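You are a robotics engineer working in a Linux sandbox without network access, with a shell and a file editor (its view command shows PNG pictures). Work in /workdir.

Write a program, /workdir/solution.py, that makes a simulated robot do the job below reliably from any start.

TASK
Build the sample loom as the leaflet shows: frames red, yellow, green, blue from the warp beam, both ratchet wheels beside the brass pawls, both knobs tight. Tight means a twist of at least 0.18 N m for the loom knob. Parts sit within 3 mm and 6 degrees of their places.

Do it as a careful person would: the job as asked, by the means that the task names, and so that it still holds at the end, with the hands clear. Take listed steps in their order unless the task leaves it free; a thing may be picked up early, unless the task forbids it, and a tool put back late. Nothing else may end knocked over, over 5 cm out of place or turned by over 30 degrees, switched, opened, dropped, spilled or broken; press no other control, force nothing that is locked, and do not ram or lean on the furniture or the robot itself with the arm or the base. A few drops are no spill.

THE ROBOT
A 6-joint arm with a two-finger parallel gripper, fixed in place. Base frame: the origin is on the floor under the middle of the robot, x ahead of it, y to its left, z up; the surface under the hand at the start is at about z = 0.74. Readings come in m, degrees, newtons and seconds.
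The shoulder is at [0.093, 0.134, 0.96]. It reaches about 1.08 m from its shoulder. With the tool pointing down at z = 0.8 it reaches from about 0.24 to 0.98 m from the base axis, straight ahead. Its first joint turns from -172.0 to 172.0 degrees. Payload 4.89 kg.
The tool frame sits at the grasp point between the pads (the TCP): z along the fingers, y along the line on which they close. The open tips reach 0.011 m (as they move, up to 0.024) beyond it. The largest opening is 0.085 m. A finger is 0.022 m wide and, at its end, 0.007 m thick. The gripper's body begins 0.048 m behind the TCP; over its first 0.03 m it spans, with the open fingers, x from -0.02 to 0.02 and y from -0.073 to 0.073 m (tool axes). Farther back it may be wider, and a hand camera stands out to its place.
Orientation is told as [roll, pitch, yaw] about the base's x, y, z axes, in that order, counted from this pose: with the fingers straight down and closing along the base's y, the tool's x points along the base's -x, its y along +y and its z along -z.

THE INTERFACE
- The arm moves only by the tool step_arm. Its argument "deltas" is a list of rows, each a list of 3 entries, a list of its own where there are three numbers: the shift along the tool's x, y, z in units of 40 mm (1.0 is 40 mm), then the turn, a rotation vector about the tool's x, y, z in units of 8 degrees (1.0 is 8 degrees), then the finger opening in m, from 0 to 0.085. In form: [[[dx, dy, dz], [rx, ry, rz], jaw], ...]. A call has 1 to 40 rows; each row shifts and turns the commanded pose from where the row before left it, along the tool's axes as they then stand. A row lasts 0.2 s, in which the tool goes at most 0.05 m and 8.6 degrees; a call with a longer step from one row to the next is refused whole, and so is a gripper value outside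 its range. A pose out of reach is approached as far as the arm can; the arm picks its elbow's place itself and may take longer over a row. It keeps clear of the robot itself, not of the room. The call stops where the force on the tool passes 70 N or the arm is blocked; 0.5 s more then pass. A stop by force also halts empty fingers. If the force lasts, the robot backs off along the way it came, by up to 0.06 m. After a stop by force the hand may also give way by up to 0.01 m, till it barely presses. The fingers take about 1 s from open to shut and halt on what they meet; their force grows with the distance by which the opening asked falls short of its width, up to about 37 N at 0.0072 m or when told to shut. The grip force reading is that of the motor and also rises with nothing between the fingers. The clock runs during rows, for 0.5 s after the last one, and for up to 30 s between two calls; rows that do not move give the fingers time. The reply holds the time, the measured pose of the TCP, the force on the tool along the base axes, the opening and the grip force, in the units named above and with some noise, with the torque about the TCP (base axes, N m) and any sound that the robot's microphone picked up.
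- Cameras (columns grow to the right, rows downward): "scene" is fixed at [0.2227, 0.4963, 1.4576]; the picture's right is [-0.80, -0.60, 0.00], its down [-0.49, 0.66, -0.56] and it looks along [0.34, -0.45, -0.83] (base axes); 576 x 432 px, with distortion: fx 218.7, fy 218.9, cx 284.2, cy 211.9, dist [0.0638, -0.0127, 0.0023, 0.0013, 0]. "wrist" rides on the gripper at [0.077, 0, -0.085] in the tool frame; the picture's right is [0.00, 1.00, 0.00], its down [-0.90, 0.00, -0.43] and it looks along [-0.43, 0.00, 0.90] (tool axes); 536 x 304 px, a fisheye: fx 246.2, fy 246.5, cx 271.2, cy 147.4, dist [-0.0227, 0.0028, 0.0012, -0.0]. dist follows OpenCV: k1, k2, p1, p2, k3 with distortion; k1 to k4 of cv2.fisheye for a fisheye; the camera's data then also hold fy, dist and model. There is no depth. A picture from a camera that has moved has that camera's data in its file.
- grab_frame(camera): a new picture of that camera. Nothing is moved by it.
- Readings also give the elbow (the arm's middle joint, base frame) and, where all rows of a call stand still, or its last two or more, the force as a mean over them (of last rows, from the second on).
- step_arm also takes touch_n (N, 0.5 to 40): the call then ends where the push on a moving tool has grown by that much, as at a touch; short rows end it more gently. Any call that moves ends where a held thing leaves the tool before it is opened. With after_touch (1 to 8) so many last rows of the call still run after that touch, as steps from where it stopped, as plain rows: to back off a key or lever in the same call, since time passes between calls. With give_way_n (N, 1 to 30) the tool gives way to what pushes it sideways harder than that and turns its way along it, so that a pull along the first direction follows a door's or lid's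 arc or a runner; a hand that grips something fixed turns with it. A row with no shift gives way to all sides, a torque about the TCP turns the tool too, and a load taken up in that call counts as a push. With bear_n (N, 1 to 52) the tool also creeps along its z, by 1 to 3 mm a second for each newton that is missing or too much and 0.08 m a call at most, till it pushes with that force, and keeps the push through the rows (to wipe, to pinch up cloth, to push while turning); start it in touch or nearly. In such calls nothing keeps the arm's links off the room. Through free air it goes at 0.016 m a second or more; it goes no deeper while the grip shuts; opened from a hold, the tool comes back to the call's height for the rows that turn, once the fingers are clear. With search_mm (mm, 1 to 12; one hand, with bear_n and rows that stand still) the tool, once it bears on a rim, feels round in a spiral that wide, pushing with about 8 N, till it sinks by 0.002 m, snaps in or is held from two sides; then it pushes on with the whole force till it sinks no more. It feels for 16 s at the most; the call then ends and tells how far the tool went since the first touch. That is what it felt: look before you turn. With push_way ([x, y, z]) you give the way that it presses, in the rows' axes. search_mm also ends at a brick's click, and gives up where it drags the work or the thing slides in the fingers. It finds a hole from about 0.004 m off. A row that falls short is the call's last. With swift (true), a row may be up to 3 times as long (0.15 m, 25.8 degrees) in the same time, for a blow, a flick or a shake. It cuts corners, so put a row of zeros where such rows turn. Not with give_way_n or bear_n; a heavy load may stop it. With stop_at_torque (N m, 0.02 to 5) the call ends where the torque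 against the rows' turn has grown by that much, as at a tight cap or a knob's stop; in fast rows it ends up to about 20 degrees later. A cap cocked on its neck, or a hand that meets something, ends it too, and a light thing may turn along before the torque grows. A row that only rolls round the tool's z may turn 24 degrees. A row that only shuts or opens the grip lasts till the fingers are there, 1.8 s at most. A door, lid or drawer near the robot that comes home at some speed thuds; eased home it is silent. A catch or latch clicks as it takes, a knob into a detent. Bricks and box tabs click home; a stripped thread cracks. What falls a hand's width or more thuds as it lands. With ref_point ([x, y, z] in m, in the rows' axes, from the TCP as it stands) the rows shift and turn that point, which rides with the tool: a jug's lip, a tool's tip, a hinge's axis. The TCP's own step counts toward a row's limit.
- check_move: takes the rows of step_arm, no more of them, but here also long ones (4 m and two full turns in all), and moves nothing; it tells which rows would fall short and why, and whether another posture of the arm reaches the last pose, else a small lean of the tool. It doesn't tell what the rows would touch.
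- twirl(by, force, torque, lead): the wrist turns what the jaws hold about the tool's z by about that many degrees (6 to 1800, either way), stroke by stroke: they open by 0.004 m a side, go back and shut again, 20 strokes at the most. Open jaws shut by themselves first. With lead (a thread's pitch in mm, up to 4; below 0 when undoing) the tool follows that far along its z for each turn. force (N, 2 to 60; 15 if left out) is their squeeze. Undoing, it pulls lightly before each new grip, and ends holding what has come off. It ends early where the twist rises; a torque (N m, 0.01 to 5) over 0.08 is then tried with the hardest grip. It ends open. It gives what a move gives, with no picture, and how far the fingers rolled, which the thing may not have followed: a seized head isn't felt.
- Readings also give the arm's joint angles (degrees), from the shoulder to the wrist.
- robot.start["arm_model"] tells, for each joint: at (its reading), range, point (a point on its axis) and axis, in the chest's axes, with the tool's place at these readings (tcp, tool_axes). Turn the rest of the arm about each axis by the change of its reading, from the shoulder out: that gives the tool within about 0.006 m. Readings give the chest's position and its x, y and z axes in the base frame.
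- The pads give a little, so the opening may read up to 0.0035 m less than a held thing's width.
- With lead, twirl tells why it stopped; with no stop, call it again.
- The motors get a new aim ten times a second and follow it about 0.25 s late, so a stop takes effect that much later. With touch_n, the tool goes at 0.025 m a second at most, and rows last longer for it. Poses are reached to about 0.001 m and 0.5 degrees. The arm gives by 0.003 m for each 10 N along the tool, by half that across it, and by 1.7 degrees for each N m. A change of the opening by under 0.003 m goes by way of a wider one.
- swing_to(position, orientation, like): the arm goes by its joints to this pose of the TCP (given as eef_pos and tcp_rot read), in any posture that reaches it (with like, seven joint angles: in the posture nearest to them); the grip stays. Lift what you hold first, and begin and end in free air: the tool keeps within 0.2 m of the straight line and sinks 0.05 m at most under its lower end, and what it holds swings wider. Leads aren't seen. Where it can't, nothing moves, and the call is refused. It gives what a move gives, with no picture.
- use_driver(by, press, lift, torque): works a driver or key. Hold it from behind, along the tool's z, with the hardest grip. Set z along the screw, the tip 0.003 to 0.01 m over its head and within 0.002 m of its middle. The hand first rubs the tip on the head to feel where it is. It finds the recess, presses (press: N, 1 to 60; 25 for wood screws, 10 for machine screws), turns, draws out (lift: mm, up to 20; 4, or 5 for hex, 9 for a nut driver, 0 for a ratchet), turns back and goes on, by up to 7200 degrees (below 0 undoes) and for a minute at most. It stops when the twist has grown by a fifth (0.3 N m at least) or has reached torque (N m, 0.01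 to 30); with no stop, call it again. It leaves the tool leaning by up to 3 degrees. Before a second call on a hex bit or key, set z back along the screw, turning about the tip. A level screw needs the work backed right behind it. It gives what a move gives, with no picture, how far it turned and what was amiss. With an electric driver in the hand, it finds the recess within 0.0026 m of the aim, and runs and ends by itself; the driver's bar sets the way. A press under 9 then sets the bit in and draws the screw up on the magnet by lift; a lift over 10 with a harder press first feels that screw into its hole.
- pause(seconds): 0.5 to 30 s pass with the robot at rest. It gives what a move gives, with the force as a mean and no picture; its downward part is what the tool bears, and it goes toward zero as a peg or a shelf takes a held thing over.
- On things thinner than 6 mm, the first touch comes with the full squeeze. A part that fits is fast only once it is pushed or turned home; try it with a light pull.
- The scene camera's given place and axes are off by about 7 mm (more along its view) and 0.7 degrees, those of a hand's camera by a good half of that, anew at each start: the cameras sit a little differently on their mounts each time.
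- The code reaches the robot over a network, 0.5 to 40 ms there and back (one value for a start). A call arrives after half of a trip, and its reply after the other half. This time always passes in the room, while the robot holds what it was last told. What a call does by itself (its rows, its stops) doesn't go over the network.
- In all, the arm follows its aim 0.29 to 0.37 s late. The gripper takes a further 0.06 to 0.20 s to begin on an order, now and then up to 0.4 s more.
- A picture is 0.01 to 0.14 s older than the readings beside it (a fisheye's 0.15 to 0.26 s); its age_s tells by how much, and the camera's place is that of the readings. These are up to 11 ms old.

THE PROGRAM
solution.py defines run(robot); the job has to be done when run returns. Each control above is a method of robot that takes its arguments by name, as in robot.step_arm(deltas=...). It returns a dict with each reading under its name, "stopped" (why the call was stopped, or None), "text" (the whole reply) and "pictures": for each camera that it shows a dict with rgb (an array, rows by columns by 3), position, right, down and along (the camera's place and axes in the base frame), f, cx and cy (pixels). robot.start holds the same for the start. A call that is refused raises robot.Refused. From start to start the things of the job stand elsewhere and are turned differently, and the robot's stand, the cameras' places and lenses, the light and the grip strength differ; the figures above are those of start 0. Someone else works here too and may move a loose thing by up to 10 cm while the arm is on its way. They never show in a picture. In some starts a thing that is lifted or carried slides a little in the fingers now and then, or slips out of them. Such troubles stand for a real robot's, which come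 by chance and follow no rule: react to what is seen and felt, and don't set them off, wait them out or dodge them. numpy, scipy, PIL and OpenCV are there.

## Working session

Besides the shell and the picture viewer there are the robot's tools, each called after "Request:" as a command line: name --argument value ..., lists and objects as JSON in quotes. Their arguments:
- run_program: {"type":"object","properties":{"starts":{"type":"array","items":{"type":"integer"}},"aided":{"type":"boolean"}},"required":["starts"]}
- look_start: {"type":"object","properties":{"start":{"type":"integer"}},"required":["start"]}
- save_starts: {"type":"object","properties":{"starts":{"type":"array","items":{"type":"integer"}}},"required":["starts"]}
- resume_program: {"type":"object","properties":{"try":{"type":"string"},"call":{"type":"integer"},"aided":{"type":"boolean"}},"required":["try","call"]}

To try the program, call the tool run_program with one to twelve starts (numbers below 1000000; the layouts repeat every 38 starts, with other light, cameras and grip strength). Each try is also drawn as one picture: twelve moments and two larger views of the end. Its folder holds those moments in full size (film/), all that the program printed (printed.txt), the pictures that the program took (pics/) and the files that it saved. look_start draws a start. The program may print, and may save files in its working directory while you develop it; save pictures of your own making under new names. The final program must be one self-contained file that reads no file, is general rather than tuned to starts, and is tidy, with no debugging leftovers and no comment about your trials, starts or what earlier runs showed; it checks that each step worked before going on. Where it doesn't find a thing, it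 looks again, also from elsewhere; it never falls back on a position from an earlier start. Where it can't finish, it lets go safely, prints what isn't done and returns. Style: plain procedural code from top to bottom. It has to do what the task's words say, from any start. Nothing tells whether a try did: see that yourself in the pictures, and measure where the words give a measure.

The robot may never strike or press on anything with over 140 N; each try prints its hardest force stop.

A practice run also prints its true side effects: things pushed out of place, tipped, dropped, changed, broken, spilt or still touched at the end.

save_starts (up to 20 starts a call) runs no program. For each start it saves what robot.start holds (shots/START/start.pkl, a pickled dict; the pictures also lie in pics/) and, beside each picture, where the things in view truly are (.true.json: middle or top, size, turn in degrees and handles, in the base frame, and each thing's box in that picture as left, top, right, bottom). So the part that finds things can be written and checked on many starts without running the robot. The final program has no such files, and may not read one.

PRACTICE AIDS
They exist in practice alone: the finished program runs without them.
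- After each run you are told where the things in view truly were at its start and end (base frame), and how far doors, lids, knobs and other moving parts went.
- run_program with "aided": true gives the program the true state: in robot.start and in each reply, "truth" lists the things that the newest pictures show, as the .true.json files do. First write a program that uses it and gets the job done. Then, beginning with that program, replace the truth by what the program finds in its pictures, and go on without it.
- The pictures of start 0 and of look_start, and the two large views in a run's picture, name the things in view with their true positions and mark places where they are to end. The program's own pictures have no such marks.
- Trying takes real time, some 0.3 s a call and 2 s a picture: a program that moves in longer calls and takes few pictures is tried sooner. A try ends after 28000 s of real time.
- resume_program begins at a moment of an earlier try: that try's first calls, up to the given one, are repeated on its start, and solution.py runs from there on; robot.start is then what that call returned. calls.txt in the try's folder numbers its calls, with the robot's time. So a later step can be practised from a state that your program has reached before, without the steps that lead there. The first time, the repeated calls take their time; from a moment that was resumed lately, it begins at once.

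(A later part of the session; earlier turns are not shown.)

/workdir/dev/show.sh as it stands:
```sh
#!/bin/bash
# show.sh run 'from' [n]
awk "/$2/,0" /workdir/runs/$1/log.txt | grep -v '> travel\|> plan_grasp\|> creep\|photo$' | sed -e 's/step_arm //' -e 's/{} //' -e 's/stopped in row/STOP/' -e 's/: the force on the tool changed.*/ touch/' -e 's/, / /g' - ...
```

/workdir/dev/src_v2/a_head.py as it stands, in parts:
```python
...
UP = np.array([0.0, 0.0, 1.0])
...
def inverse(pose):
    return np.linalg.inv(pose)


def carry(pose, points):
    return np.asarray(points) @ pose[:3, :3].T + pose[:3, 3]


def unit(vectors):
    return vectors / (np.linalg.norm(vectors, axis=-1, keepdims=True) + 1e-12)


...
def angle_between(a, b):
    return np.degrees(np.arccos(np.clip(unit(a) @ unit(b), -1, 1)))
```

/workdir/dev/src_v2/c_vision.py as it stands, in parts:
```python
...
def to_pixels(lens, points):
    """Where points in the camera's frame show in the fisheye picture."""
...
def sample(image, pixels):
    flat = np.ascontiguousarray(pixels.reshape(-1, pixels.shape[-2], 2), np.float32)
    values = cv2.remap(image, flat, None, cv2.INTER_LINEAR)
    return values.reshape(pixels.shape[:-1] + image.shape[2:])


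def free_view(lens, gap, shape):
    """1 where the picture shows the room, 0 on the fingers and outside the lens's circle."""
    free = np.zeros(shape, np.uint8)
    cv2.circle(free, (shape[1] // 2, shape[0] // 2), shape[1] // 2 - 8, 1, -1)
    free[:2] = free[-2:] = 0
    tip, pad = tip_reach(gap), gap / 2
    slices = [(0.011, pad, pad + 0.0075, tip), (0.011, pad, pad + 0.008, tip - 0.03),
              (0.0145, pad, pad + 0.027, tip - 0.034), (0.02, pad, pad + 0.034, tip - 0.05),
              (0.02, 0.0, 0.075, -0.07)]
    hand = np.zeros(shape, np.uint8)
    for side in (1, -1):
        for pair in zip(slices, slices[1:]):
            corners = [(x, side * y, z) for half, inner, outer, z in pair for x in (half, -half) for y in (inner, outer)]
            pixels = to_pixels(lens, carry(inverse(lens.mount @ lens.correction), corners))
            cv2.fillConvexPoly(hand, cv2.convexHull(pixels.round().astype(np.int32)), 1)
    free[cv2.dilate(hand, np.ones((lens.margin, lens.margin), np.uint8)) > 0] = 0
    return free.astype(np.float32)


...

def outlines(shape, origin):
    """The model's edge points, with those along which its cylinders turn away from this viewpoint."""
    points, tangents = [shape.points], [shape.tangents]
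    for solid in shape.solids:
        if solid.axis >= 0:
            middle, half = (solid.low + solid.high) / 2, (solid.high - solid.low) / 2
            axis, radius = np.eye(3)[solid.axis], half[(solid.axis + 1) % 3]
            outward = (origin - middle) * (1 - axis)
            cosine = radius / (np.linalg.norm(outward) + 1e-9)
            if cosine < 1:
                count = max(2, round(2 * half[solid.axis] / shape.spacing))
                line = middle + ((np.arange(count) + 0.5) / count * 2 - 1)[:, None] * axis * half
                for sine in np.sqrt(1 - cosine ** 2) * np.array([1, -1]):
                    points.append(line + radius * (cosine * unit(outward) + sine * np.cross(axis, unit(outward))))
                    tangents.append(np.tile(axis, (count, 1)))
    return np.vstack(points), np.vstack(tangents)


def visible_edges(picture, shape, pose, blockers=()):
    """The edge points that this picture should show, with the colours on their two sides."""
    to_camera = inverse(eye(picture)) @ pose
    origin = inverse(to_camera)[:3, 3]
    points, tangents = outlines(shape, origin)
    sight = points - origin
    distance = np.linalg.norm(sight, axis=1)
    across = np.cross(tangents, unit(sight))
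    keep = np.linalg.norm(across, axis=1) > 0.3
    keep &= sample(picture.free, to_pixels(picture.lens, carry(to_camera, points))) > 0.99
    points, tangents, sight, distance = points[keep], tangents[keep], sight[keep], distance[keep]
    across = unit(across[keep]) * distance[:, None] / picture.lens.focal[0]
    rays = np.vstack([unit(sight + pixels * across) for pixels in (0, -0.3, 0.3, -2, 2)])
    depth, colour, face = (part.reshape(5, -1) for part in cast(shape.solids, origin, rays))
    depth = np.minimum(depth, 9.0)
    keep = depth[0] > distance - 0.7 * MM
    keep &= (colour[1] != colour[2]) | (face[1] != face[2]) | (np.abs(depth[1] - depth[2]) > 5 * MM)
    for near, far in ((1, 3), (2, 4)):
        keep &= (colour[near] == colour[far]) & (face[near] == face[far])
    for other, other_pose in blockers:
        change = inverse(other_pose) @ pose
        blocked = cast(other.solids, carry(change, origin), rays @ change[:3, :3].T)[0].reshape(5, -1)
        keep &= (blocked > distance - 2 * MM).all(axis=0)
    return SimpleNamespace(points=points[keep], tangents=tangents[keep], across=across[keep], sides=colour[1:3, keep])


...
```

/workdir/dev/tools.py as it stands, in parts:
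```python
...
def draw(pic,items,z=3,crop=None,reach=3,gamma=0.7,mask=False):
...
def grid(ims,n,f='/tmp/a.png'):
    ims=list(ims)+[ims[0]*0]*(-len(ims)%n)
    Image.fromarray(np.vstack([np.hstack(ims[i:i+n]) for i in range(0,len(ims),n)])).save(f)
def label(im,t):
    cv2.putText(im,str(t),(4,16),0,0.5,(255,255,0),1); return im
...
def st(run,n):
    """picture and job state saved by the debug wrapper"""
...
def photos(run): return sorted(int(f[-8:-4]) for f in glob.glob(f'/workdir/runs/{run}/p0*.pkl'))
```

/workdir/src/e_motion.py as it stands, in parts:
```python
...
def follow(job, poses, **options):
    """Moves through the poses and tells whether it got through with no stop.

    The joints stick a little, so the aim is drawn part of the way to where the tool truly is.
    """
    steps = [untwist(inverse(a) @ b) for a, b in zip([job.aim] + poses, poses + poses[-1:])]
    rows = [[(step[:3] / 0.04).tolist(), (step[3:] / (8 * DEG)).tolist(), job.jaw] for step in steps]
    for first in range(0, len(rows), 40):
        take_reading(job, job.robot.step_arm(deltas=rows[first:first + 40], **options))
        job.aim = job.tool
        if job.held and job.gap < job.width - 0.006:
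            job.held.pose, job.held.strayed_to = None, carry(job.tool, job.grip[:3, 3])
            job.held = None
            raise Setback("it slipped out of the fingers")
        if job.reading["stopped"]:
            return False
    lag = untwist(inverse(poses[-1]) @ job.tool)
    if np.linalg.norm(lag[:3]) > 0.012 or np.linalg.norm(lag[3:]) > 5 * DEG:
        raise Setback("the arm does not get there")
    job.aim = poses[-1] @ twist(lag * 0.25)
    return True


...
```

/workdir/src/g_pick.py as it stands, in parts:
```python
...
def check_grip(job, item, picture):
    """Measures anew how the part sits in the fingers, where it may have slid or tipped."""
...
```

```bash
cd /workdir && cat > dev/tries.py <<'E'
import re,sys,glob
for r in sorted(glob.glob(f'/workdir/runs/{sys.argv[1]}_*')):
    item=None; out={}
    L=open(r+'/log.txt').read().split('\n')
    for i,l in enumerate(L):
        m=re.match(r'\s*> (\w+) (.*)',l)
        if m and m.group(1) in('put_in','let_go','set_down','pick_up','tighten'): item=m.group(2) if m.group(1)=='put_in' else None
        if item and 'touch_n' in l and 'touch_n' not in L[i+1]:
            z=float(re.search(r'p \[(.*?)\]',l).group(1).split()[2]); F=re.search(r'F \[(.*?)\]',l).group(1); T=re.search(r'T \[(.*?)\]',l).group(1)
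            j=i
            while 'settled' not in L[j]: j-=1
            z0=float(re.search(r'p \[(.*?)\]',L[j-1]).group(1).split()[2])
            out.setdefault(item,[]).append(f'{z0-z:.1f}')
    print(r[-7:],{k.split()[0]:' '.join(v) for k,v in out.items()})
E
python3 dev/tries.py 017; W=200 dev/show.sh 017_start14 'put_in yellow' 34
```

```text
_start0 {'warp': '23.3', 'take-up': '23.3', 'red': '92.4', 'yellow': '87.5', 'green': '90.5', 'blue': '87.3 88.3 88.5 85.7 86.2 86.3 2.3 3.5 88.2 89.2', 'reed': '17.9', 'back': '17.4', 'front': '17.2', 'castle': '25.3', 'first': '7.3', 'second': '7.2'}
start14 {'warp': '22.7', 'take-up': '23.5', 'red': '87.4 90.2', 'yellow': '87.1 86.8 3.9 88.3 88.7 85.3 88.0 2.2 87.3 86.2 88.3 83.0 88.3', 'green': '7.5 8.3 8.3 14.1 18.2 15.3 14.9 20.8 91.6', 'blue': '92.6', 'reed': '14.7', 'back': '18.3', 'front': '19.4', 'castle': '24.3', 'first': '7.0', 'second': '7.2'}
start17 {'warp': '23.1', 'take-up': '22.7', 'red': '90.0', 'yellow': '86.9 87.1 87.1 5.7 87.2 85.4 86.5 9.2 90.9', 'green': '86.4 82.7 70.7 85.7 88.5', 'blue': '87.8 82.4 85.0 6.8 88.6', 'reed': '16.8', 'back': '16.4', 'front': '18.7', 'castle': '22.5', 'first': '7.1', 'second': '6.7'}
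start19 {'warp': '22.5', 'take-up': '24.7', 'red': '89.2', 'yellow': '88.9', 'green': '87.7 87.2 86.3 4.3 87.0 86.5 5.7 87.6'}
start41 {'warp': '22.1', 'take-up': '22.9', 'red': '91.1', 'yellow': '89.9', 'green': '93.2', 'blue': '92.1', 'reed': '17.7', 'back': '18.1', 'front': '18.3', 'castle': '23.4', 'first': '5.8', 'second': '7.2'}
_start5 {'warp': '24.0', 'take-up': '23.5', 'red': '91.6', 'yellow': '90.4', 'green': '89.4 87.4', 'blue': '88.1 87.7 86.1 86.6 87.6', 'reed': '18.3', 'back': '18.3', 'front': '16.9', 'castle': '23.3', 'first': '7.7', 'second': '7.6'}
start54 {}
_start9 {'warp': '22.2', 'take-up': '25.7', 'red': '89.4', 'yellow': '86.7 88.6 90.0 89.3', 'green': '86.7', 'blue': '88.2 91.5', 'reed': '18.1', 'back': '18.0', 'front': '8.1 18.8', 'castle': '24.1', 'first': '7.4', 'second': '7.9'}
> put_in yellow heddle frame
 #122 rows 24 t 256.5 p [ 539. -325.3 981.7] r [0.3 1.3 40.5] F [-0.1 -0.2 -0.3] T [-0.02 0.0 0.02] gap 8.1 24.3 
 loom q 0.64 [ 533.67 -294. 740. ] yaw 130.28 tilt 0.0 truth d [-1.33 -1. 0. ] dyaw 0.3 tilt 0
 #124 rows 4 t 258.3 p [ 539.5 -324. 958.2] r [0.3 1.3 40.6] F [-0.9 0.4 -0.4] T [0.01 0.01 -0.02] gap 8.1 23.4 
 grip q 0.94 [ -13.93 0.72 45.62 3.1 0.5 -179.77] truth d [-0.88 0.17 2.05] dyaw -0.7 tilt 1
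 loom q 0.63 [ 533.72 -294.05 740. ] yaw 130.28 tilt 0.0 truth d [-1.28 -1.05 0. ] dyaw 0.3 tilt 0
 #126 rows 3 t 260.0 p [ 539.7 -321.6 949.1] r [0.4 1.8 40.6] F [-0.3 0.3 -0.1] T [0.02 -0.02 -0.04] gap 8.1 23.6 
 #127 rows 2 t 261.1 p [ 542.1 -321.6 948.9] r [0.4 1.8 40.6] F [0.8 0.4 -0.7] T [-0.01 -0.02 0.03] gap 8.1 24.1 
 #128 rows 2 t 262.1 p [ 541.3 -322.1 948.6] r [0.4 1.8 40.6] F [0.5 -0.1 -0.6] T [-0.01 0.01 0.04] gap 8.1 23.2 
 settled [-0.24 -0.14 -0.58 -0.08 -0.18 -0.12]
 #129 rows 10 {'touch_n': 3.5} t 264.8 p [ 541.2 -322. 938.1] r [0.4 1.8 40.6] F [0.6 0.0 0.4] T [0.0 0.0 0.01] gap 8.1 23.4 
 #130 rows 20 {'touch_n': 9} t 269.5 p [ 540. -321.5 863.7] r [0.0 2.1 40.5] F [0.8 0.6 -1.1] T [0.0 -0.08 0.01] gap 8.1 23.6 
 #131 rows 9 {'touch_n': 5} t 271.2 p [ 539.6 -321.7 861.1] r [0.0 1.8 40.5] F [0.0 0.2 0.1] T [0.02 -0.04 0.0] gap 8.1 24.1 STOP 6 touch
 #132 rows 8 {'touch_n': 5} t 272.3 p [ 539.9 -321.5 861.5] r [0.1 2.1 40.5] F [-0.6 0.9 0.1] T [0.07 -0.11 0.01] gap 8.1 23.7 STOP 3 touch
 #133 rows 11 t 275.2 p [ 540.2 -323.2 958.1] r [0.6 2.3 40.5] F [-0.2 -0.8 0.5] T [0.01 0.0 -0.01] gap 8.1 23.8 
 grip q 0.89 [ -13.81 0.75 45.77 2.82 0.52 -179.8 ] truth d [-0.87 0.39 1.89] dyaw 0.3 tilt 2
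 loom q 0.66 [ 533.82 -294.01 740. ] yaw 130.26 tilt 0.0 truth d [-1.19 -1.01 0. ] dyaw 0.3 tilt 0
 #135 rows 3 t 276.8 p [ 541.4 -323.4 947.8] r [0.5 1.8 40.5] F [0.2 -0.2 -0.7] T [0.03 0.0 0.01] gap 8.1 24.1 
 #136 rows 2 t 277.9 p [ 541.7 -322.2 947.7] r [0.5 1.8 40.5] F [0.1 -0.1 0.1] T [-0.02 0.03 0.01] gap 8.1 23.4 
 settled [-0.17 -0.29 0.47 -0.17 -0. -0.05]
 #137 rows 10 {'touch_n': 3.5} t 280.5 p [ 540.9 -321.4 939. ] r [0.5 1.8 40.5] F [0.9 0.1 -0.2] T [0.02 0.01 0.05] gap 8.1 23.4 
 #138 rows 20 {'touch_n': 9} t 285.2 p [ 540.6 -321.9 863.9] r [0.4 1.7 40.5] F [-1.4 0.0 1.6] T [-0.01 -0.01 -0.03] gap 8.1 23.8 
 #139 rows 9 {'touch_n': 5} t 286.6 p [ 540.3 -321.4 860.9] r [0.4 1.6 40.5] F [-0.8 0.2 0.2] T [0.03 -0.06 -0.01] gap 8.1 24.2 STOP 4 touch
 #140 rows 7 {'touch_n': 5} t 287.8 p [ 540.3 -321.4 860.9] r [0.5 1.7 40.5] F [-0.7 0.5 0.2] T [0.06 -0.05 0.0] gap 8.1 23.3 STOP 4 touch
 #141 rows 11 t 290.7 p [ 542.6 -321.1 957. ] r [0.1 2.0 40.4] F [0.2 -0.3 -0.3] T [0.04 0.03 0.0] gap 8.1 23.7 
 grip q 0.9 [ -13.57 0.68 44.48 3.01 0.47 -179.86] truth d [-0.6 -0.88 3.1 ] dyaw 0.3 tilt 2
 loom q 0.64 [ 533.67 -294.38 740. ] yaw 130.24 tilt 0.0 truth d [-1.33 -1.38 0. ] dyaw 0.2 tilt 0
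 #143 rows 3 t 292.4 p [ 541.1 -322.1 946.1] r [0.1 2.0 40.4] F [0.3 0.0 0.9] T [0.0 -0.01 0.0] gap 8.1 23.8 
 #144 rows 2 t 293.4 p [ 540.4 -322.4 946. ] r [0.1 2.0 40.4] F [0.3 -0.3 0.9] T [0.03 0.01 0.01] gap 8.1 23.7 
 settled [ 0.18 -0.09 0.94 0.2 0.08 -0.04]
 #145 rows 10 {'touch_n': 3.5} t 295.3 p [ 540.3 -322.4 941.9] r [0.1 1.7 40.4] F [1.7 1.3 -1.5] T [0.08 -0.11 0.01] gap 8.1 24.0 STOP 6 touch
 #146 rows 6 {'touch_n': 3.5} t 296.6 p [ 540.3 -322.9 942.1] r [0.1 1.9 40.4] F [1.1 0.0 1.2] T [0.0 -0.03 0.0] gap 8.1 23.8 STOP 4 touch
 #147 rows 3 t 297.8 p [ 540.9 -322.3 956.7] r [0.6 2.1 40.0] F [0.6 -0.6 0.0] T [0.02 0.01 -0.01] gap 8.1 23.0 
 grip q 0.9 [ -13.54 0.71 44.58 2.8 0.49 -179.88] truth d [-0.45 -0.68 2.58] dyaw -0.1 tilt 2
```

```bash
cd /workdir && grep -h 'grip q\|> put_in\|> pick_up\|photo' runs/017_start14/log.txt | awk '/pick_up green/,/pick_up blue/' | cut -c1-150 | head -30; cat > /tmp/v.py <<'E'
exec(open('/workdir/dev/tools.py').read())
ims=[]
for run,n in (('017_start14',125),('017_start19',134),('017_start17',None),('017_start41',None)):
    if n is None:
        L=open(f'runs/{run}/log.txt').read().split('put_in green')[1]; import re
        n=int(re.findall(r'#(\d+) photo',L)[1])
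    pic,job=st(run,n); it=job.held
    q=check_grip(job,it,pic)
    ims.append(label(draw(pic,[(it.shape,pic.tool@job.grip)],z=3,crop=(900,560)),f'{run} {q:.2f}'))
grid(ims,2)
E
OMP_NUM_THREADS=1 python3 /tmp/v.py
```

```text
> pick_up green heddle frame
  #260 photo
  #262 photo
 #265 photo
 #268 photo
 grip q 0.89 [ -15.34    0.44   45.12    2.29    0.31 -179.72] truth d [ 0.24 -0.14  0.35] dyaw -0.1 tilt 0
> put_in green heddle frame
 #271 photo
 #273 photo
 grip q 0.8 [ -18.17    0.59   50.03    2.93    0.44 -179.59] truth d [6.78 6.74 9.62] dyaw -0.6 tilt 13
 #279 photo
 grip q 0.86 [ -18.55    0.64   51.15    2.17    0.48 -179.58] truth d [7.29 7.3  8.38] dyaw -0.6 tilt 14
 #286 photo
 grip q 0.87 [ -18.72    0.62   52.01    1.58    0.47 -179.6 ] truth d [8.06 7.98 7.85] dyaw -0.6 tilt 14
 #294 photo
 grip q 0.85 [ -18.14    0.61   51.95    1.26    0.47 -179.69] truth d [7.83 7.28 7.79] dyaw -0.5 tilt 14
 #303 photo
 grip q 0.64 [ -17.17    0.54   48.83    0.05    0.39 -179.78] truth d [12.42  9.81 11.02] dyaw -0.3 tilt 25
 #313 photo
 grip q 0.62 [ -16.49    0.51   46.23   -1.28    0.34 -179.68] truth d [16.69 14.26 12.46] dyaw 0.2 tilt 35
 #320 photo
 grip q 0.58 [ -14.74    0.55   44.32   -2.27    0.3  -179.6 ] truth d [18.67 16.23 12.49] dyaw -0.4 tilt 41
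 #326 photo
 grip q 0.65 [ -13.98    0.63   42.81   -3.2     0.23 -179.5 ] truth d [20.01 16.75 13.28] dyaw 0.0 tilt 45
 #333 photo
 grip q 0.6 [ -10.41    0.45   38.92   -5.91    0.11 -179.54] truth d [ 13.3  -21.91  15.28] dyaw -0.5 tilt 51
> pick_up green heddle frame
  #342 photo
  #344 photo
   #346 photo
```

View /tmp/a.png

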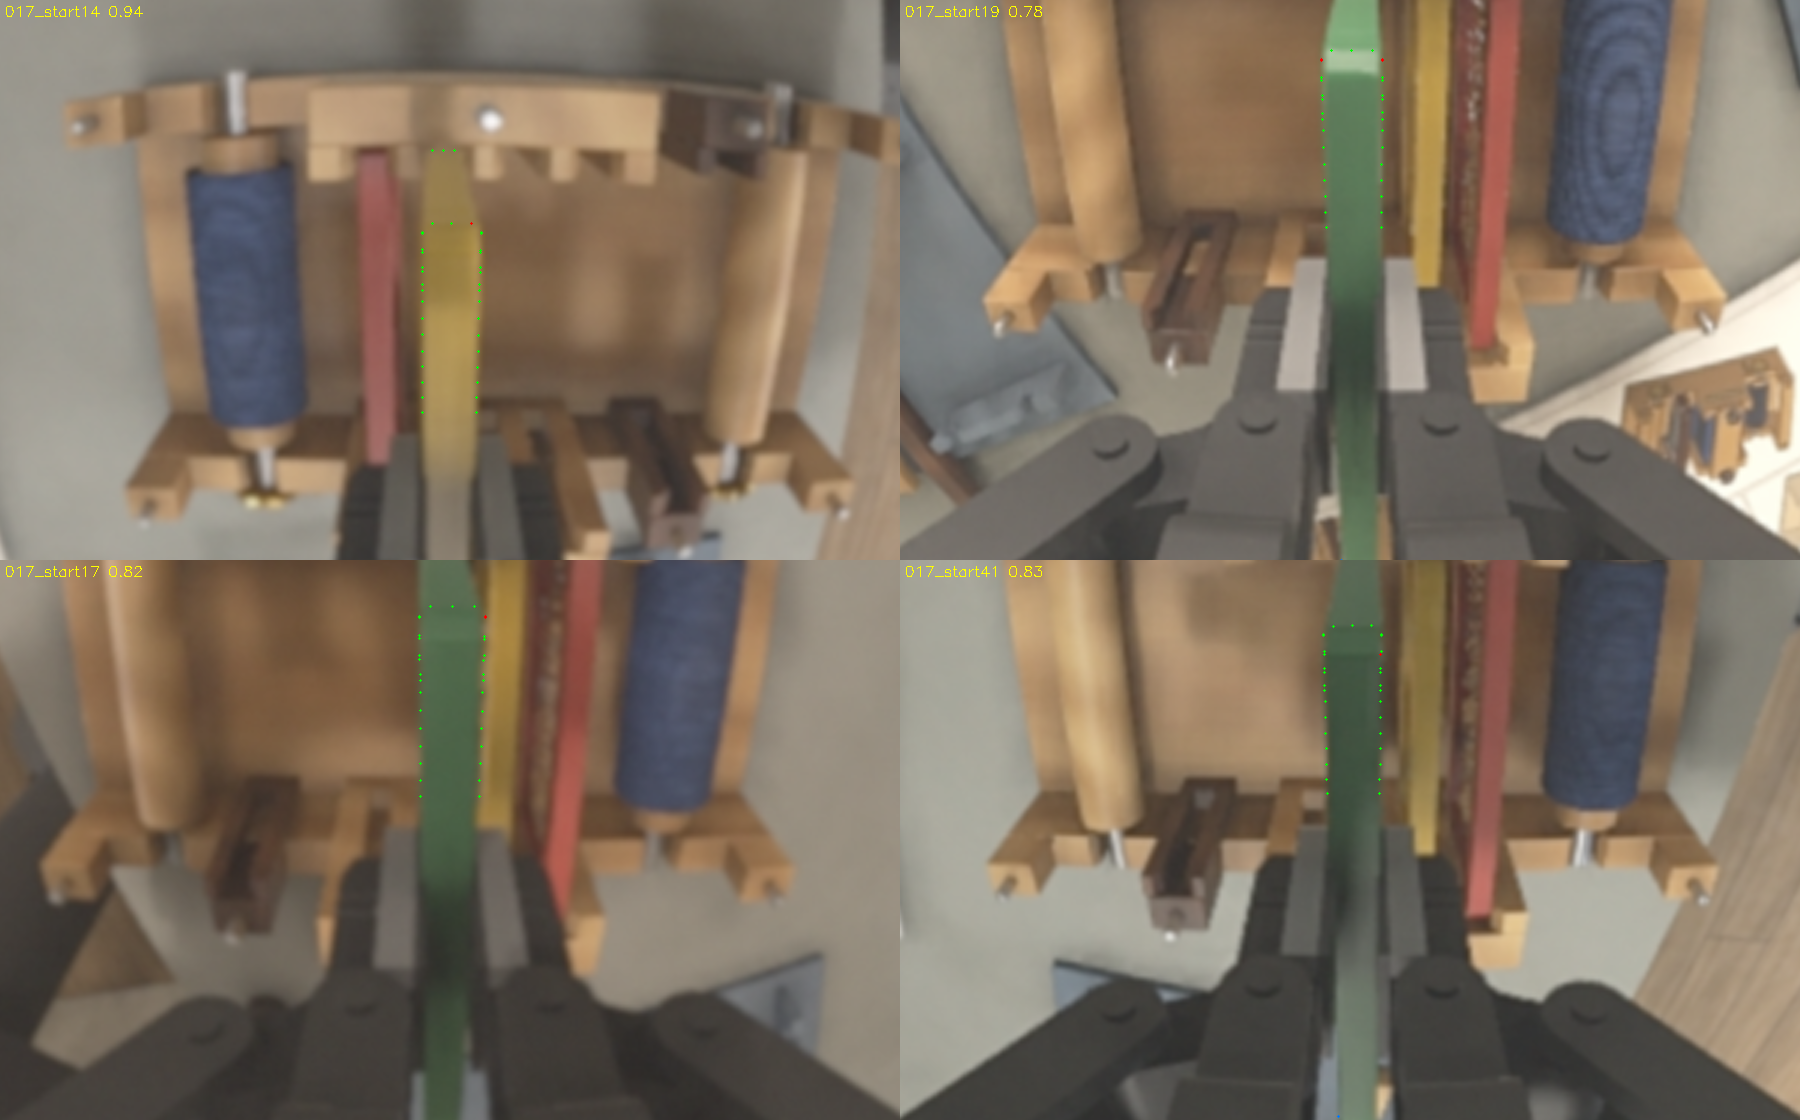

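```bash
cd /workdir && cat > /tmp/v.py <<'E'
exec(open('/workdir/dev/tools.py').read())
ims=[]
for run,n in (('017_start14',268),('017_start14',271),('017_start14',273),('017_start14',303),('017_start19',134),('017_start19',129),('017_start41',0),('017_start5',0),('017_start9',0)):
    if not n:
        L=open(f'runs/{run}/log.txt').read().split('put_in green')[1]; import re
        n=int(re.findall(r'#(\d+) photo',L)[1])
    n=min(photos(run),key=lambda k:abs(k-n))
    pic,job=st(run,n)
    im=(255*(np.clip(pic.rgb,0,255)/255)**0.7).astype(np.uint8)[:,246:296]
    ims.append(label(cv2.resize(im,None,fx=4,fy=4,interpolation=cv2.INTER_CUBIC),f'{run[9:]} {n}'))
grid(ims,9)
E
OMP_NUM_THREADS=1 python3 /tmp/v.py
```

```text
(no output)
```

View /tmp/a.png

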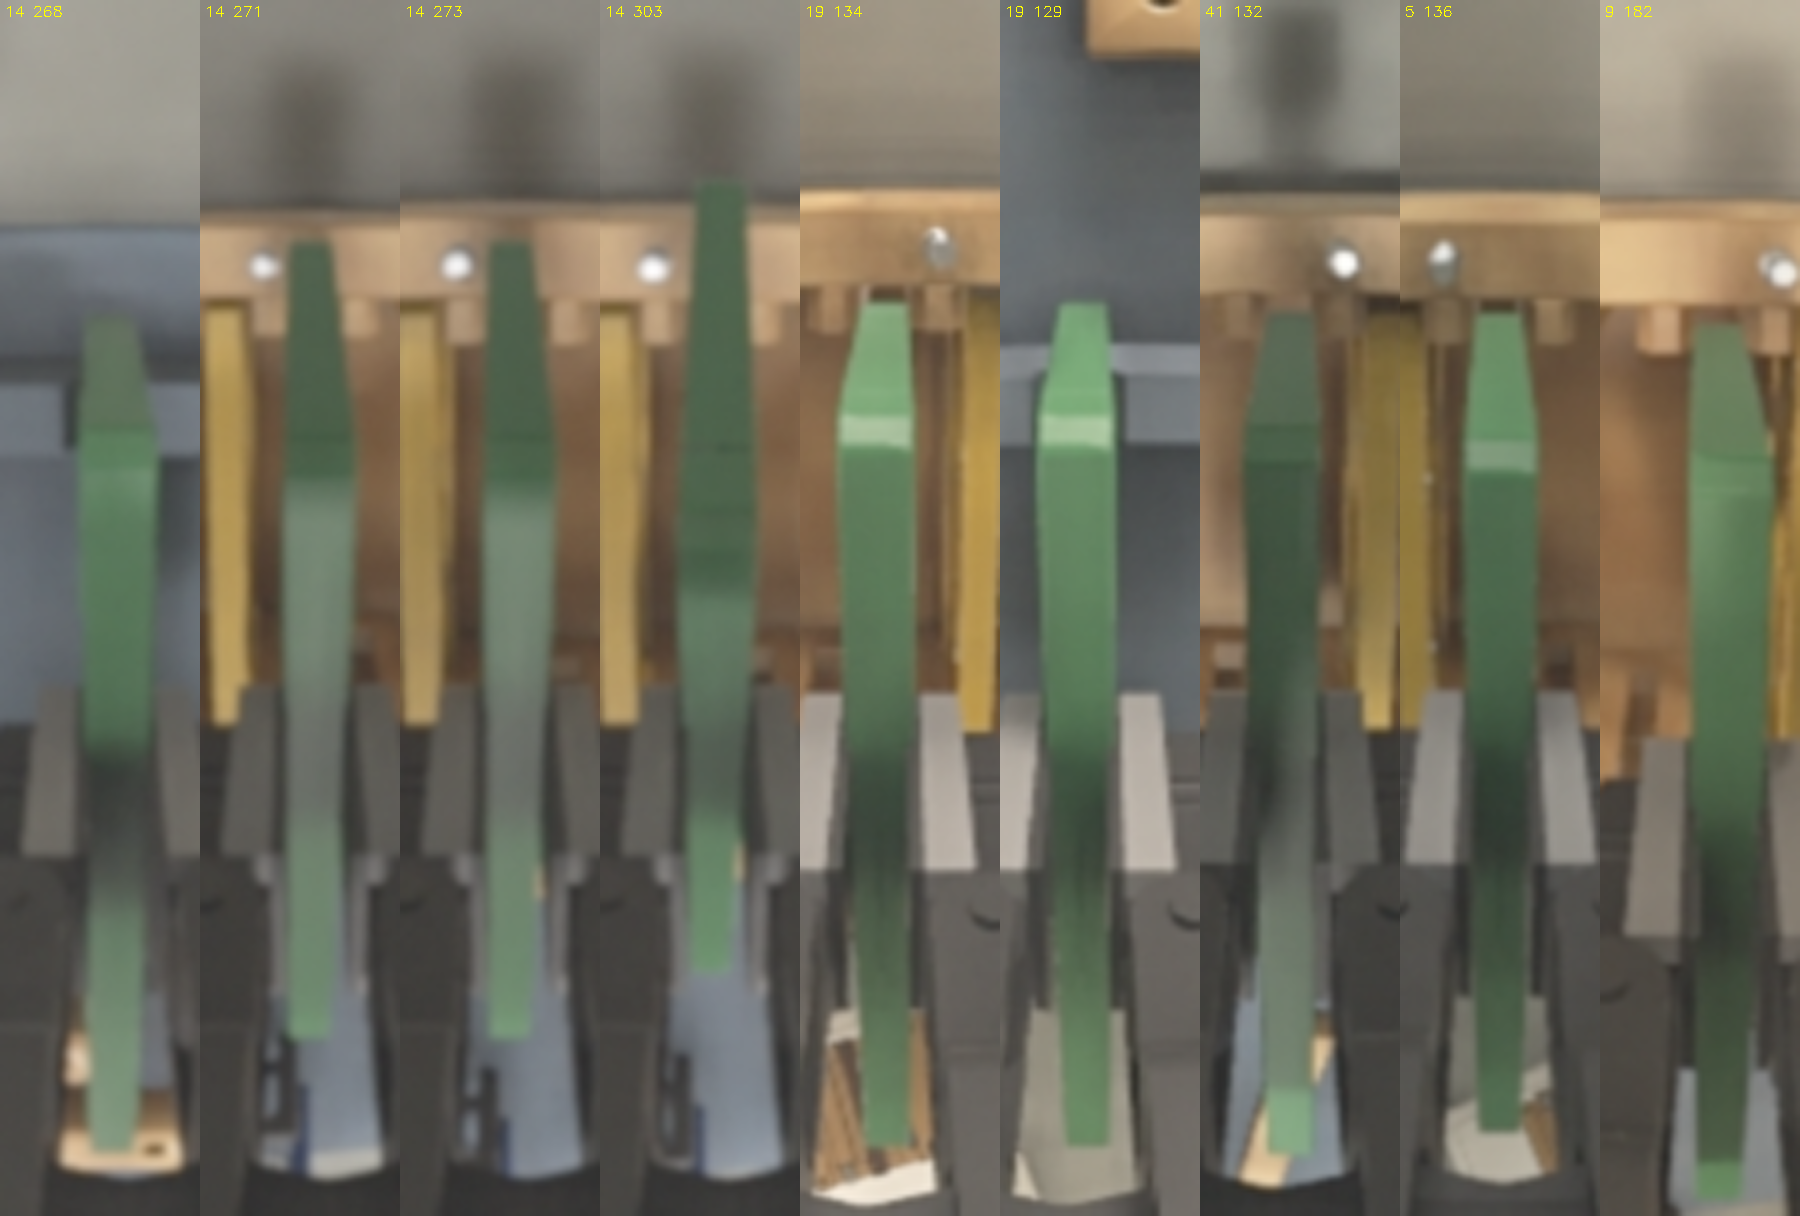

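```bash
cd /workdir && python3 - <<'E'
def sub(f, a, b, n=1):
    s=open(f).read(); assert s.count(a)>=1, (f,a); open(f,'w').write(s.replace(a,b) if n==0 else s.replace(a,b,n))
f='src/c_vision.py'
sub(f,'''    hand = np.zeros(shape, np.uint8)
''','''    hand, to_camera = np.zeros(shape, np.uint8), inverse(lens.mount @ lens.correction)
''')
sub(f,"carry(inverse(lens.mount @ lens.correction), corners))","carry(to_camera, corners))")
sub(f,'''    return free.astype(np.float32)
''','''    slot = [(-0.011, side * (pad - 0.0008), z) for side in (1, -1) for z in (tip, -0.031)]
    if pad > 0.002 and lens.margin < 10:
        cv2.fillConvexPoly(free, cv2.convexHull(to_pixels(lens, carry(to_camera, slot)).round().astype(np.int32)), 1)
    return free.astype(np.float32)
''')
sub(f,'''    keep = np.linalg.norm(across, axis=1) > 0.3
    keep &= sample(picture.free, to_pixels(picture.lens, carry(to_camera, points))) > 0.99
    points, tangents, sight, distance = points[keep], tangents[keep], sight[keep], distance[keep]
    across = unit(across[keep]) * distance[:, None] / picture.lens.focal[0]
''','''    keep = np.linalg.norm(across, axis=1) > GRAZE
    across = unit(across) * distance[:, None] / picture.lens.focal[0]
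    for pixels in (-3, 3):
        keep &= sample(picture.free, to_pixels(picture.lens, carry(to_camera, points + pixels * across))) > 0.99
    points, tangents, sight, distance, across = (values[keep] for values in (points, tangents, sight, distance, across))
''')
sub(f,"def outlines(","GRAZE = 0.1\n\n\ndef outlines(")
E
cat > dev/t_hand.py <<'E'
exec(open('/workdir/dev/tools.py').read())
import re,os
def cases(runs,kind):
    for run in runs:
        L=open(f'/workdir/runs/{run}/log.txt').read().split('\n'); last=None; first=None
        for i,l in enumerate(L):
            m=re.match(r'\s*> pick_up (.*)',l)
            if m: name=m.group(1); first=None
            m=re.search(r'#(\d+) photo',l)
            if m: last=int(m.group(1))
            if 'grip q' in l:
                if first is None: first=last; cnt=0
                cnt+=1
                if cnt<=2 or 'tilt 1' in l[-8:] and len(l.split('tilt ')[-1])>1 or 'tilt 25' in l: yield run,name,first,last
def truth(pic,name,pose):
    name='cross beam' if 'cross' in name else 'loom knob' if 'knob' in name else name
    ts=[t for t in pic.truth if t['name']==name]
    return min(ts,key=lambda t:np.linalg.norm(pose[:3,3]-t['centre'])) if ts else None
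if __name__=='__main__':
    kind=sys.argv[1]; ims=[]; E=[]
    for run,name,first,n in cases(sorted(os.path.basename(r) for r in glob.glob(f'/workdir/runs/{sys.argv[2]}')),kind):
        pic,job=st(run,n); it=job.by[name]
        if it.kind!=kind: continue
        if n==first: g0=job.grip
        job.grip=g0
        q=check_grip(job,it,pic)
        if n==first: g0=job.grip
        P=pic.tool@job.grip; t=truth(pic,name,P)
        if t is None: continue
        d=(P[:3,3]-t['centre'])*1000@(P[:3,:3]); tilt=90-angle_between(P[:3,0],UP)
        E.append(np.r_[d,abs(tilt)-t['tilt']])
        if abs(d[0])>1.3 or abs(d[2]+.5)>2 or abs(E[-1][3])>1.2 or t['tilt']>3: 
            print(run,name,n,f'q {q:.2f}',d,f"tilt {tilt:.1f} true {t['tilt']}")
            ims.append(label(draw(pic,[(it.shape,P)],z=3,mask=True)[:,3*231:3*311],f'{run[9:]} {n} {q:.2f}'))
    E=np.array(E); print(len(E),E.mean(0),E.std(0)); grid(ims[:8],8) if ims else 0
E
OMP_NUM_THREADS=1 python3 dev/t_hand.py frame '017*'
```

```text
017_start0 red heddle frame 80 q 0.97 [-0.4   0.1  -2.85] tilt 0.5 true 0
017_start0 green heddle frame 131 q 0.94 [ 0.24 -0.19 -3.94] tilt 0.6 true 0
017_start0 blue heddle frame 245 q 0.78 [-0.63 -0.16 -2.62] tilt -0.3 true 1
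017_start0 reed 279 q 0.75 [-0.63  0.16 -2.78] tilt 0.5 true 1
017_start14 red heddle frame 89 q 0.59 [ 0.5  -1.03  2.13] tilt 1.1 true 2
017_start14 yellow heddle frame 120 q 0.94 [-0.01 -0.28  1.93] tilt -0.6 true 0
017_start14 yellow heddle frame 125 q 0.92 [ 0.19 -0.93  1.61] tilt -0.1 true 1
017_start14 yellow heddle frame 208 q 0.84 [-0.36 -0.62  1.79] tilt 0.4 true 1
017_start14 green heddle frame 273 q 0.73 [-8.04 -0.51  8.4 ] tilt 1.3 true 13
017_start14 green heddle frame 279 q 0.79 [-4.7  -0.73  8.9 ] tilt 5.3 true 14
017_start14 green heddle frame 286 q 0.72 [-9.83 -0.59  9.27] tilt 1.1 true 14
017_start14 green heddle frame 294 q 0.70 [-9.76 -0.3   9.8 ] tilt 0.6 true 14
017_start14 green heddle frame 303 q 0.65 [-15.3    0.68  13.87] tilt 0.9 true 25
017_start14 green heddle frame 358 q 0.96 [ 0.96  0.13 -3.51] tilt 0.3 true 0
017_start14 green heddle frame 363 q 0.74 [ 0.55  0.47 -4.16] tilt 0.5 true 0
017_start14 reed 408 q 0.74 [-0.96  0.31 -2.83] tilt -1.1 true 1
017_start14 reed 413 q 0.88 [-2.78 -0.22  0.8 ] tilt 0.7 true 4
017_start17 yellow heddle frame 105 q 0.99 [ 0.1  -0.45  1.93] tilt 0.8 true 0
017_start17 yellow heddle frame 110 q 0.94 [-1.32 -0.07  2.29] tilt -0.3 true 1
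017_start17 yellow heddle frame 198 q 0.64 [-0.4  -1.02  0.49] tilt -3.9 true 90
017_start17 yellow heddle frame 201 q 0.54 [-0.58  0.29 -0.31] tilt -89.8 true 90
017_start17 yellow heddle frame 215 q 0.94 [ 0.88 -0.04 -2.21] tilt -89.2 true 90
017_start17 reed 411 q 0.91 [ 0.7   0.29 -2.95] tilt 1.1 true 1
017_start19 red heddle frame 84 q 0.91 [0.83 0.7  0.62] tilt -2.2 true 1
017_start19 yellow heddle frame 103 q 0.94 [1.44 0.3  1.  ] tilt -1.5 true 1
017_start19 yellow heddle frame 108 q 0.94 [1.11 0.2  1.02] tilt 0.3 true 2
017_start41 green heddle frame 127 q 0.81 [-1.04  0.27 -2.94] tilt -0.3 true 0
017_start41 blue heddle frame 152 q 0.76 [-0.34 -0.07 -3.62] tilt 0.1 true 0
017_start41 reed 198 q 0.83 [-2.44  0.36 -3.05] tilt 2.8 true 0
017_start41 reed 203 q 0.91 [-0.85 -0.15 -1.38] tilt -0.4 true 2
82 [-0.64  0.07 -0.17 -2.06] [ 2.53  0.49  3.03 10.04]
```

View /tmp/a.png

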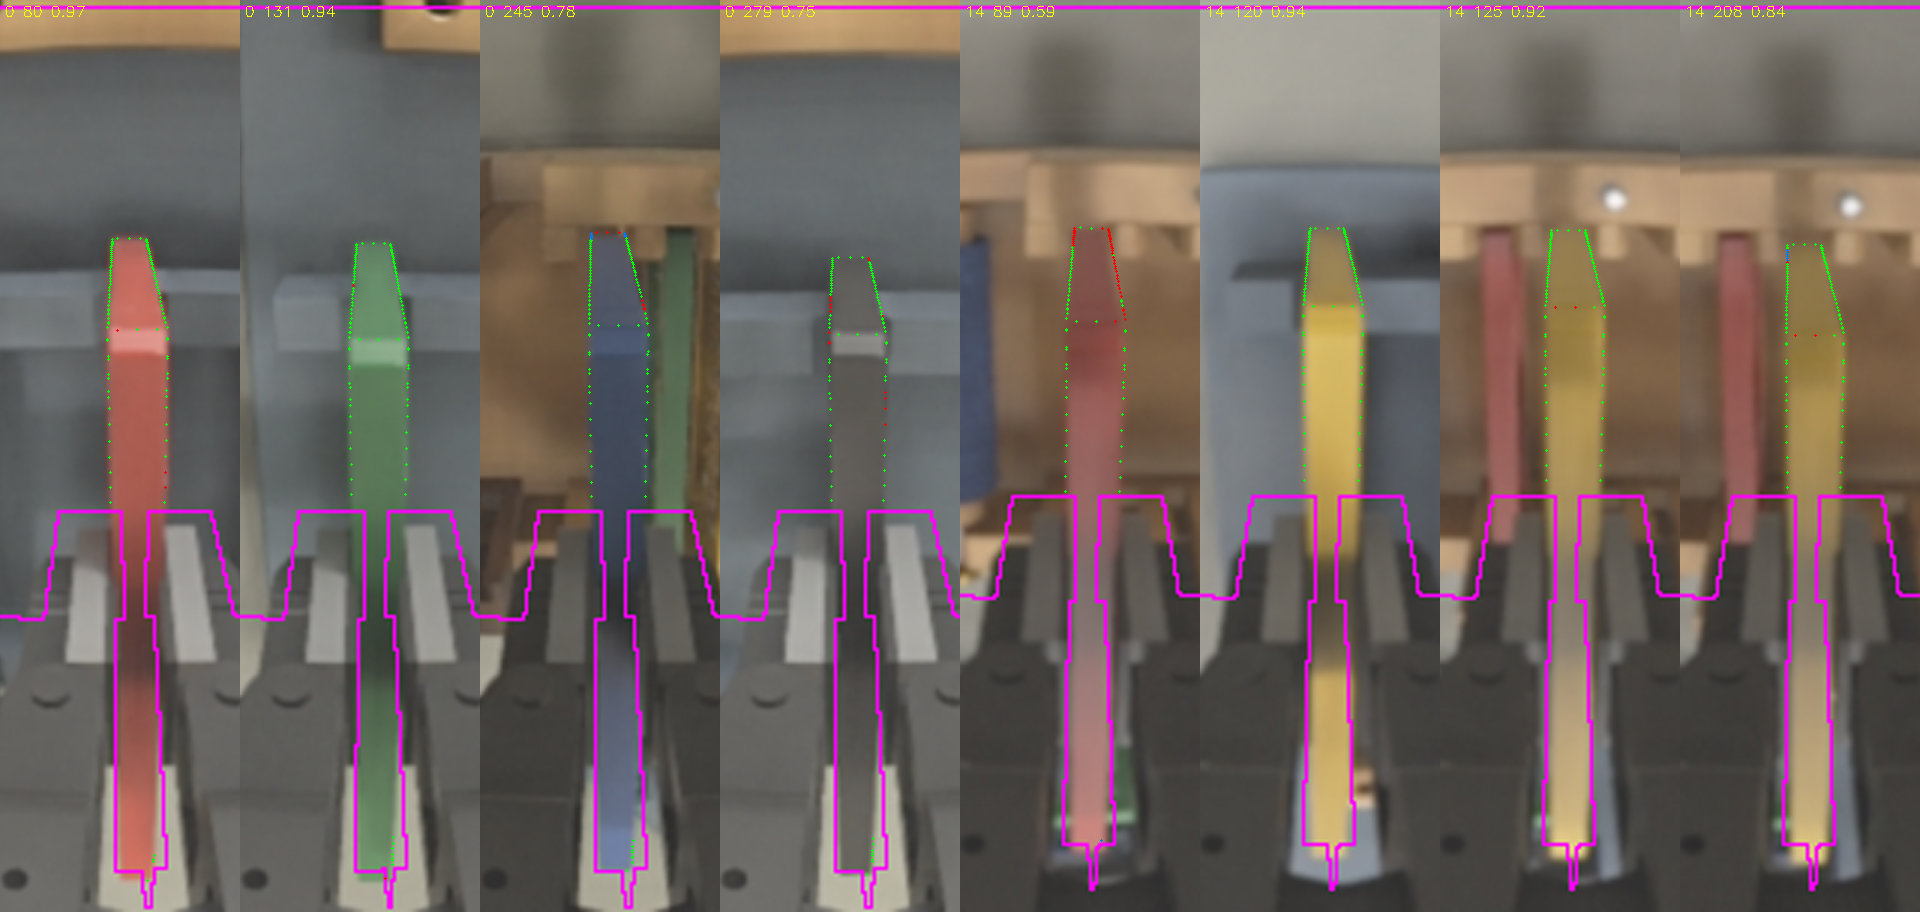

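```bash
cd /workdir && awk '/pick_up reed$/,/put_in reed$/' runs/017_start0/log.txt | grep -v 'step_arm\|photo\|travel\|> plan' | cut -c1-170; echo; awk '/put_in yellow/,/let_go green/' runs/017_start17/log.txt | awk '/Setback put_in/,/pick_up green/' | grep -v 'photo\|travel\|> plan\|loom q' | grep -v 'step_arm rows [0-9]* {}' | sed -e 's/step_arm //' -e 's/stopped in row/STOP/' -e 's/: the force on the tool changed.*/ touch/' -e 's/, / /g' -e 's/  */ /g' | cut -c1-170 | head -60
```

```text
> pick_up reed
 > locate reed
  grasp [-15.    -0.    39.59   0.    -0.    -0.  ] open 28 direct True turns 0
  judge 2 q 0.54 [ 749.01 -115.19  786.29] yaw -37.37 tilt 0.8 truth d [-2.99  2.81  1.29] dyaw -0.4 tilt 0
  judge 1 q 0.79 [ 749.03 -115.14  785.67] yaw -37.33 tilt 0.7 truth d [-2.97  2.86  0.67] dyaw -0.3 tilt 0
  grasp [-15.     0.    39.59  -0.    -0.    -0.  ] open 28 direct True turns 0
 settled [-0.03  0.61 -1.02 -0.11 -0.17 -0.07]
 judge 1 q 0.89 [ 752.6  -117.64  781.78] yaw -37.23 tilt 0.4 truth d [ 0.6   0.36 -3.22] dyaw -0.2 tilt 0
 !! Setback pick_up it is no longer where it was
> pick_up reed
 > locate reed
  grasp [-15.     0.    39.59  -0.    -0.    -0.  ] open 28 direct True turns 0
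  judge 2 q 0.66 [ 750.31 -116.5   784.84] yaw -37.32 tilt 0.7 truth d [-1.69  1.5  -0.16] dyaw -0.3 tilt 0
  judge 1 q 0.88 [ 751.99 -117.56  781.81] yaw -37.31 tilt 0.2 truth d [-0.01  0.44 -3.19] dyaw -0.3 tilt 0
  grasp [-15.     0.    39.59  -0.    -0.     0.  ] open 28 direct True turns 0
 settled [ 0.42 -0.56 -0.71 -0.14  0.2  -0.02]
 judge 1 q 0.88 [ 752.06 -117.49  782.24] yaw -37.34 tilt 0.1 truth d [ 0.06  0.51 -2.76] dyaw -0.3 tilt 0
 grip q 0.66 [-15.26   0.18  40.85   0.06   0.35   0.1 ] truth d [-2.35  1.97  0.2 ] dyaw -0.4 tilt 1
> put_in reed

 !! Setback put_in it does not go in
> set_down yellow heddle frame
 grip q 0.79 [-16.66 -0.13 50.77 -0.06 -1.73 0.14] truth d [ 0.14 -0.06 -1.43] dyaw -0.2 tilt 1
 #177 rows 17 {'touch_n': 3.5} t 349.1 p [ 546.6 -484.4 831. ] r [-0.2 1.7 -0.1] F [-0.1 -0.1 0.9] T [-0.01 -0.02 -0.01] gap 8.0 39.2 STOP 15 touch
 #178 rows 4 {'touch_n': 3.5} t 350.3 p [ 546.8 -485.1 830.8] r [0.1 1.6 0.4] F [0.4 0.5 0.0] T [-0.03 -0.06 -0.01] gap 8.0 40.0 STOP 3 touch
 > let_go yellow heddle frame
> pick_up yellow heddle frame
 > locate yellow heddle frame
 grasp [-15. -0. 47.59 -0. -0. -0. ] open 28 direct True turns 0
 judge 2 q 0.08 [ 545.41 -481.15 786.01] yaw -8.65 tilt 3.4 truth d [-3.59 11.85 37.01] dyaw 68.3 tilt 90
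 judge 1 q 0.12 [ 545.19 -481.11 786.11] yaw -8.63 tilt 3.2 truth d [-3.81 11.89 37.11] dyaw 68.4 tilt 90
 > look_around yellow heddle frame
 < look_around cpu 6s
 grasp [ 47.36 -0. 14.96 0. -32. 0. ] open 85 direct False turns 2
 judge 2 q 0.64 [ 549.16 -493.4 747.8 ] yaw 12.77 tilt 90.0 truth d [ 0.16 -0.4 -1.2 ] dyaw 89.8 tilt 90
 judge 1 q 0.61 [ 549.29 -493.4 747.88] yaw 12.76 tilt 90.0 truth d [ 0.29 -0.4 -1.12] dyaw 89.8 tilt 90
 grasp [ 47.36 0. 14.96 -0. -32. 0. ] open 85 direct False turns 2
 < locate cpu 9s
 settled [ 0.36 -0.25 1.52 -0.06 -0.06 0.05]
 judge 1 q 0.68 [ 549.21 -493.71 748.08] yaw 12.63 tilt 90.0 truth d [ 0.21 -0.71 -0.92] dyaw 89.6 tilt 90
 #196 rows 12 {'touch_n': 3.5} t 382.2 p [ 596.5 -482.9 759.9] r [-0.1 -27.8 12.8] F [0.0 0.0 2.1] T [-0.05 -0.01 0.0] gap 84.9 0.2 
 grip q 0.64 [ 47.94 0.11 -11.95 -87.14 24.87 24.84] truth d [-0.35 -0.58 -0.99] dyaw 86.6 tilt 90
< pick_up cpu 9s
> set_down yellow heddle frame
 grip q 0.53 [ 48.6 0.14 -12.08 -87.24 24.8 24.65] truth d [-0.09 -0.38 0.28] dyaw 154.3 tilt 90
 #203 rows 18 {'touch_n': 3.5} t 402.8 p [ 560. -669.3 757.5] r [0.3 58.4 -150.0] F [-0.5 0.3 -0.2] T [0.0 0.02 -0.02] gap 79.9 39.1 STOP 17 touch
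 #204 rows 5 {'touch_n': 3.5} t 404.0 p [ 559.9 -669.2 757.5] r [0.3 58.4 -150.0] F [0.0 0.7 -0.4] T [0.01 0.03 -0.01] gap 79.9 39.2 STOP 3 touch
 > let_go yellow heddle frame
> pick_up yellow heddle frame
 > locate yellow heddle frame
 grasp [ 42.03 -0. 68.86 49.61 -0. 173.03] open 28 direct False turns 1
 judge 2 q 0.68 [ 573.25 -662.65 803.86] yaw -148.29 tilt 90.0 truth d [ 0.25 -0.65 -1.14] dyaw 91.7 tilt 90
 judge 1 q 0.92 [ 574.44 -664.61 801.73] yaw -150.09 tilt 90.0 truth d [ 1.44 -2.61 -3.27] dyaw 89.9 tilt 90
 grasp [ 42.03 0. 68.86 49.61 -0. 173.03] open 28 direct False turns 1
 settled [-0.63 -0.33 -0.06 0.13 0.3 -0.04]
 judge 1 q 0.94 [ 574.59 -664.29 802.76] yaw -156.87 tilt 90.0 truth d [ 1.59 -2.29 -2.24] dyaw 83.1 tilt 90
 #213 rows 12 {'touch_n': 3.5} t 424.1 p [ 553.1 -627.2 872.9] r [-0.2 -31.8 -60.1] F [-0.3 -0.6 -0.5] T [0.0 0.02 0.02] gap 28.1 0.1 
 grip q 0.98 [ -0.84 -0.14 79.84 -86.64 0.07 157.72] truth d [ 1.08 -1.87 -0.89] dyaw 10.6 tilt 90
< pick_up cpu 3s
> set_down yellow heddle frame
 grip q 0.92 [ 0.52 -0.23 75.92 -89.42 0.09 156.08] truth d [-2.01 0.44 -0.29] dyaw 0.2 tilt 1
 #220 rows 17 {'touch_n': 3.5} t 440.8 p [ 497. -486. 819.6] r [-0.2 59.7 179.5] F [-0.4 -0.2 0.2] T [0.0 0.02 0.01] gap 8.2 39.1 STOP 14 touch
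 #221 rows 5 {'touch_n': 3.5} t 442.0 p [ 496.6 -485.1 819.5] r [0.2 59.9 179.9] F [0.3 0.3 0.6] T [-0.04 0.05 0.02] gap 8.2 39.8 STOP 3 touch
 > let_go yellow heddle frame
> pick_up yellow heddle frame
 > locate yellow heddle frame
 grasp [ 15. 0. 47.59 0. -0. 180. ] open 28 direct True turns 0
 judge 2 q 0.82 [ 565.25 -484.89 779.33] yaw 0.11 tilt 0.9 truth d [ 1.25 0.11 -0.67] dyaw 0.1 tilt 0
 judge 1 q 0.89 [ 567.63 -485.28 782.36] yaw 0.27 tilt 3.0 truth d [ 3.63 -0.28 2.36] dyaw 0.3 tilt 0
 grasp [ 15. 0. 47.59 0. -0. 180. ] open 28 direct True turns 0
 settled [-0.58 0.19 -0.48 -0.24 -0.22 -0.29]
 judge 1 q 0.91 [ 564.21 -485.57 778.04] yaw 0.20 tilt 0.2 truth d [ 0.21 -0.57 -1.96] dyaw 0.2 tilt 0
 #231 rows 12 {'touch_n': 3.5} t 457.8 p [ 579.9 -485.5 827. ] r [-0.6 0.5 179.9] F [-0.9 -0.1 0.7] T [0.01 -0.02 0.05] gap 28.6 0.1 
 grip q 0.79 [-16.63 -0.18 46.98 -2.44 0.13 179.89] truth d [ 0.5 -0.04 -0.08] dyaw 0.0 tilt 0
> put_in yellow heddle frame
 grip q 0.78 [-16.55 -0.16 47.46 -3.2 0.12 179.9 ] truth d [ 0.78 -0.29 -0.52] dyaw -0.4 tilt 1
 settled [-0.26 -0.46 0.09 -0.27 -0.14 -0.27]
 #243 rows 10 {'touch_n': 3.5} t 474.7 p [ 569. -235.8 939.3] r [-0.3 2.0 -152.9] F [-0.4 0.0 -0.6] T [-0.01 0.0 0.04] gap 8.1 40.2 
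 #244 rows 20 {'touch_n': 9} t 479.3 p [ 569.1 -235.3 866. ] r [-0.2 1.8 -152.9] F [-3.8 -1.6 1.1] T [-0.09 0.21 0.01] gap 8.1 39.5 
 #245 rows 9 {'touch_n': 5} t 481.7 p [ 570. -235.2 859.2] r [-0.1 1.5 -152.8] F [0.2 0.2 0.6] T [-0.06 0.02 0.0] gap 8.1 40.0 STOP 9 touch
```

```bash
cd /workdir && cat dev/x4.py; ls runs/016_start5
```

```text
def dev_run(robot):
    job=new_job(robot); rng=np.random.default_rng(1); out=[]
    move(job,looking_down((0.42,-0.35,1.05),-40,0),0.04)
    while len(out)<500:
        b=rng.uniform(-105,25); p=carry(turn('z',b),(rng.uniform(0.35,1.1),0,rng.uniform(0.76,0.95)))
        a=rng.uniform(0,6.283); l=rng.uniform(0,62)*DEG
        g=twist(np.r_[p,l*np.cos(a),l*np.sin(a),0])@turn('z',rng.uniform(0,360))@DOWN
        f,last,c=arm_for(job,g[None]); s=np.linalg.norm(c[0,2]-job.shoulder)
        if not (0.2<s<0.83 and abs(last[0])<172): continue
        poses=line(job,job.aim,g,0.06)
        if len(poses)>40: continue
        steps=[untwist(inverse(a)@b) for a,b in zip([job.aim]+poses,poses)]
        r=robot.r.check_move(deltas=[[(s[:3]/0.04).tolist(),(s[3:]/(8*DEG)).tolist(),job.jaw] for s in steps])
        out.append((g,len(poses),{k:v for k,v in r.items() if k not in('pictures','truth')}))
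    pickle.dump((out,job.shoulder,job.aim),open('cm.pkl','wb'))
calls.txt
cm.pkl
end.pkl
film
film.png
log.txt
pics
printed.txt
solution.py
```

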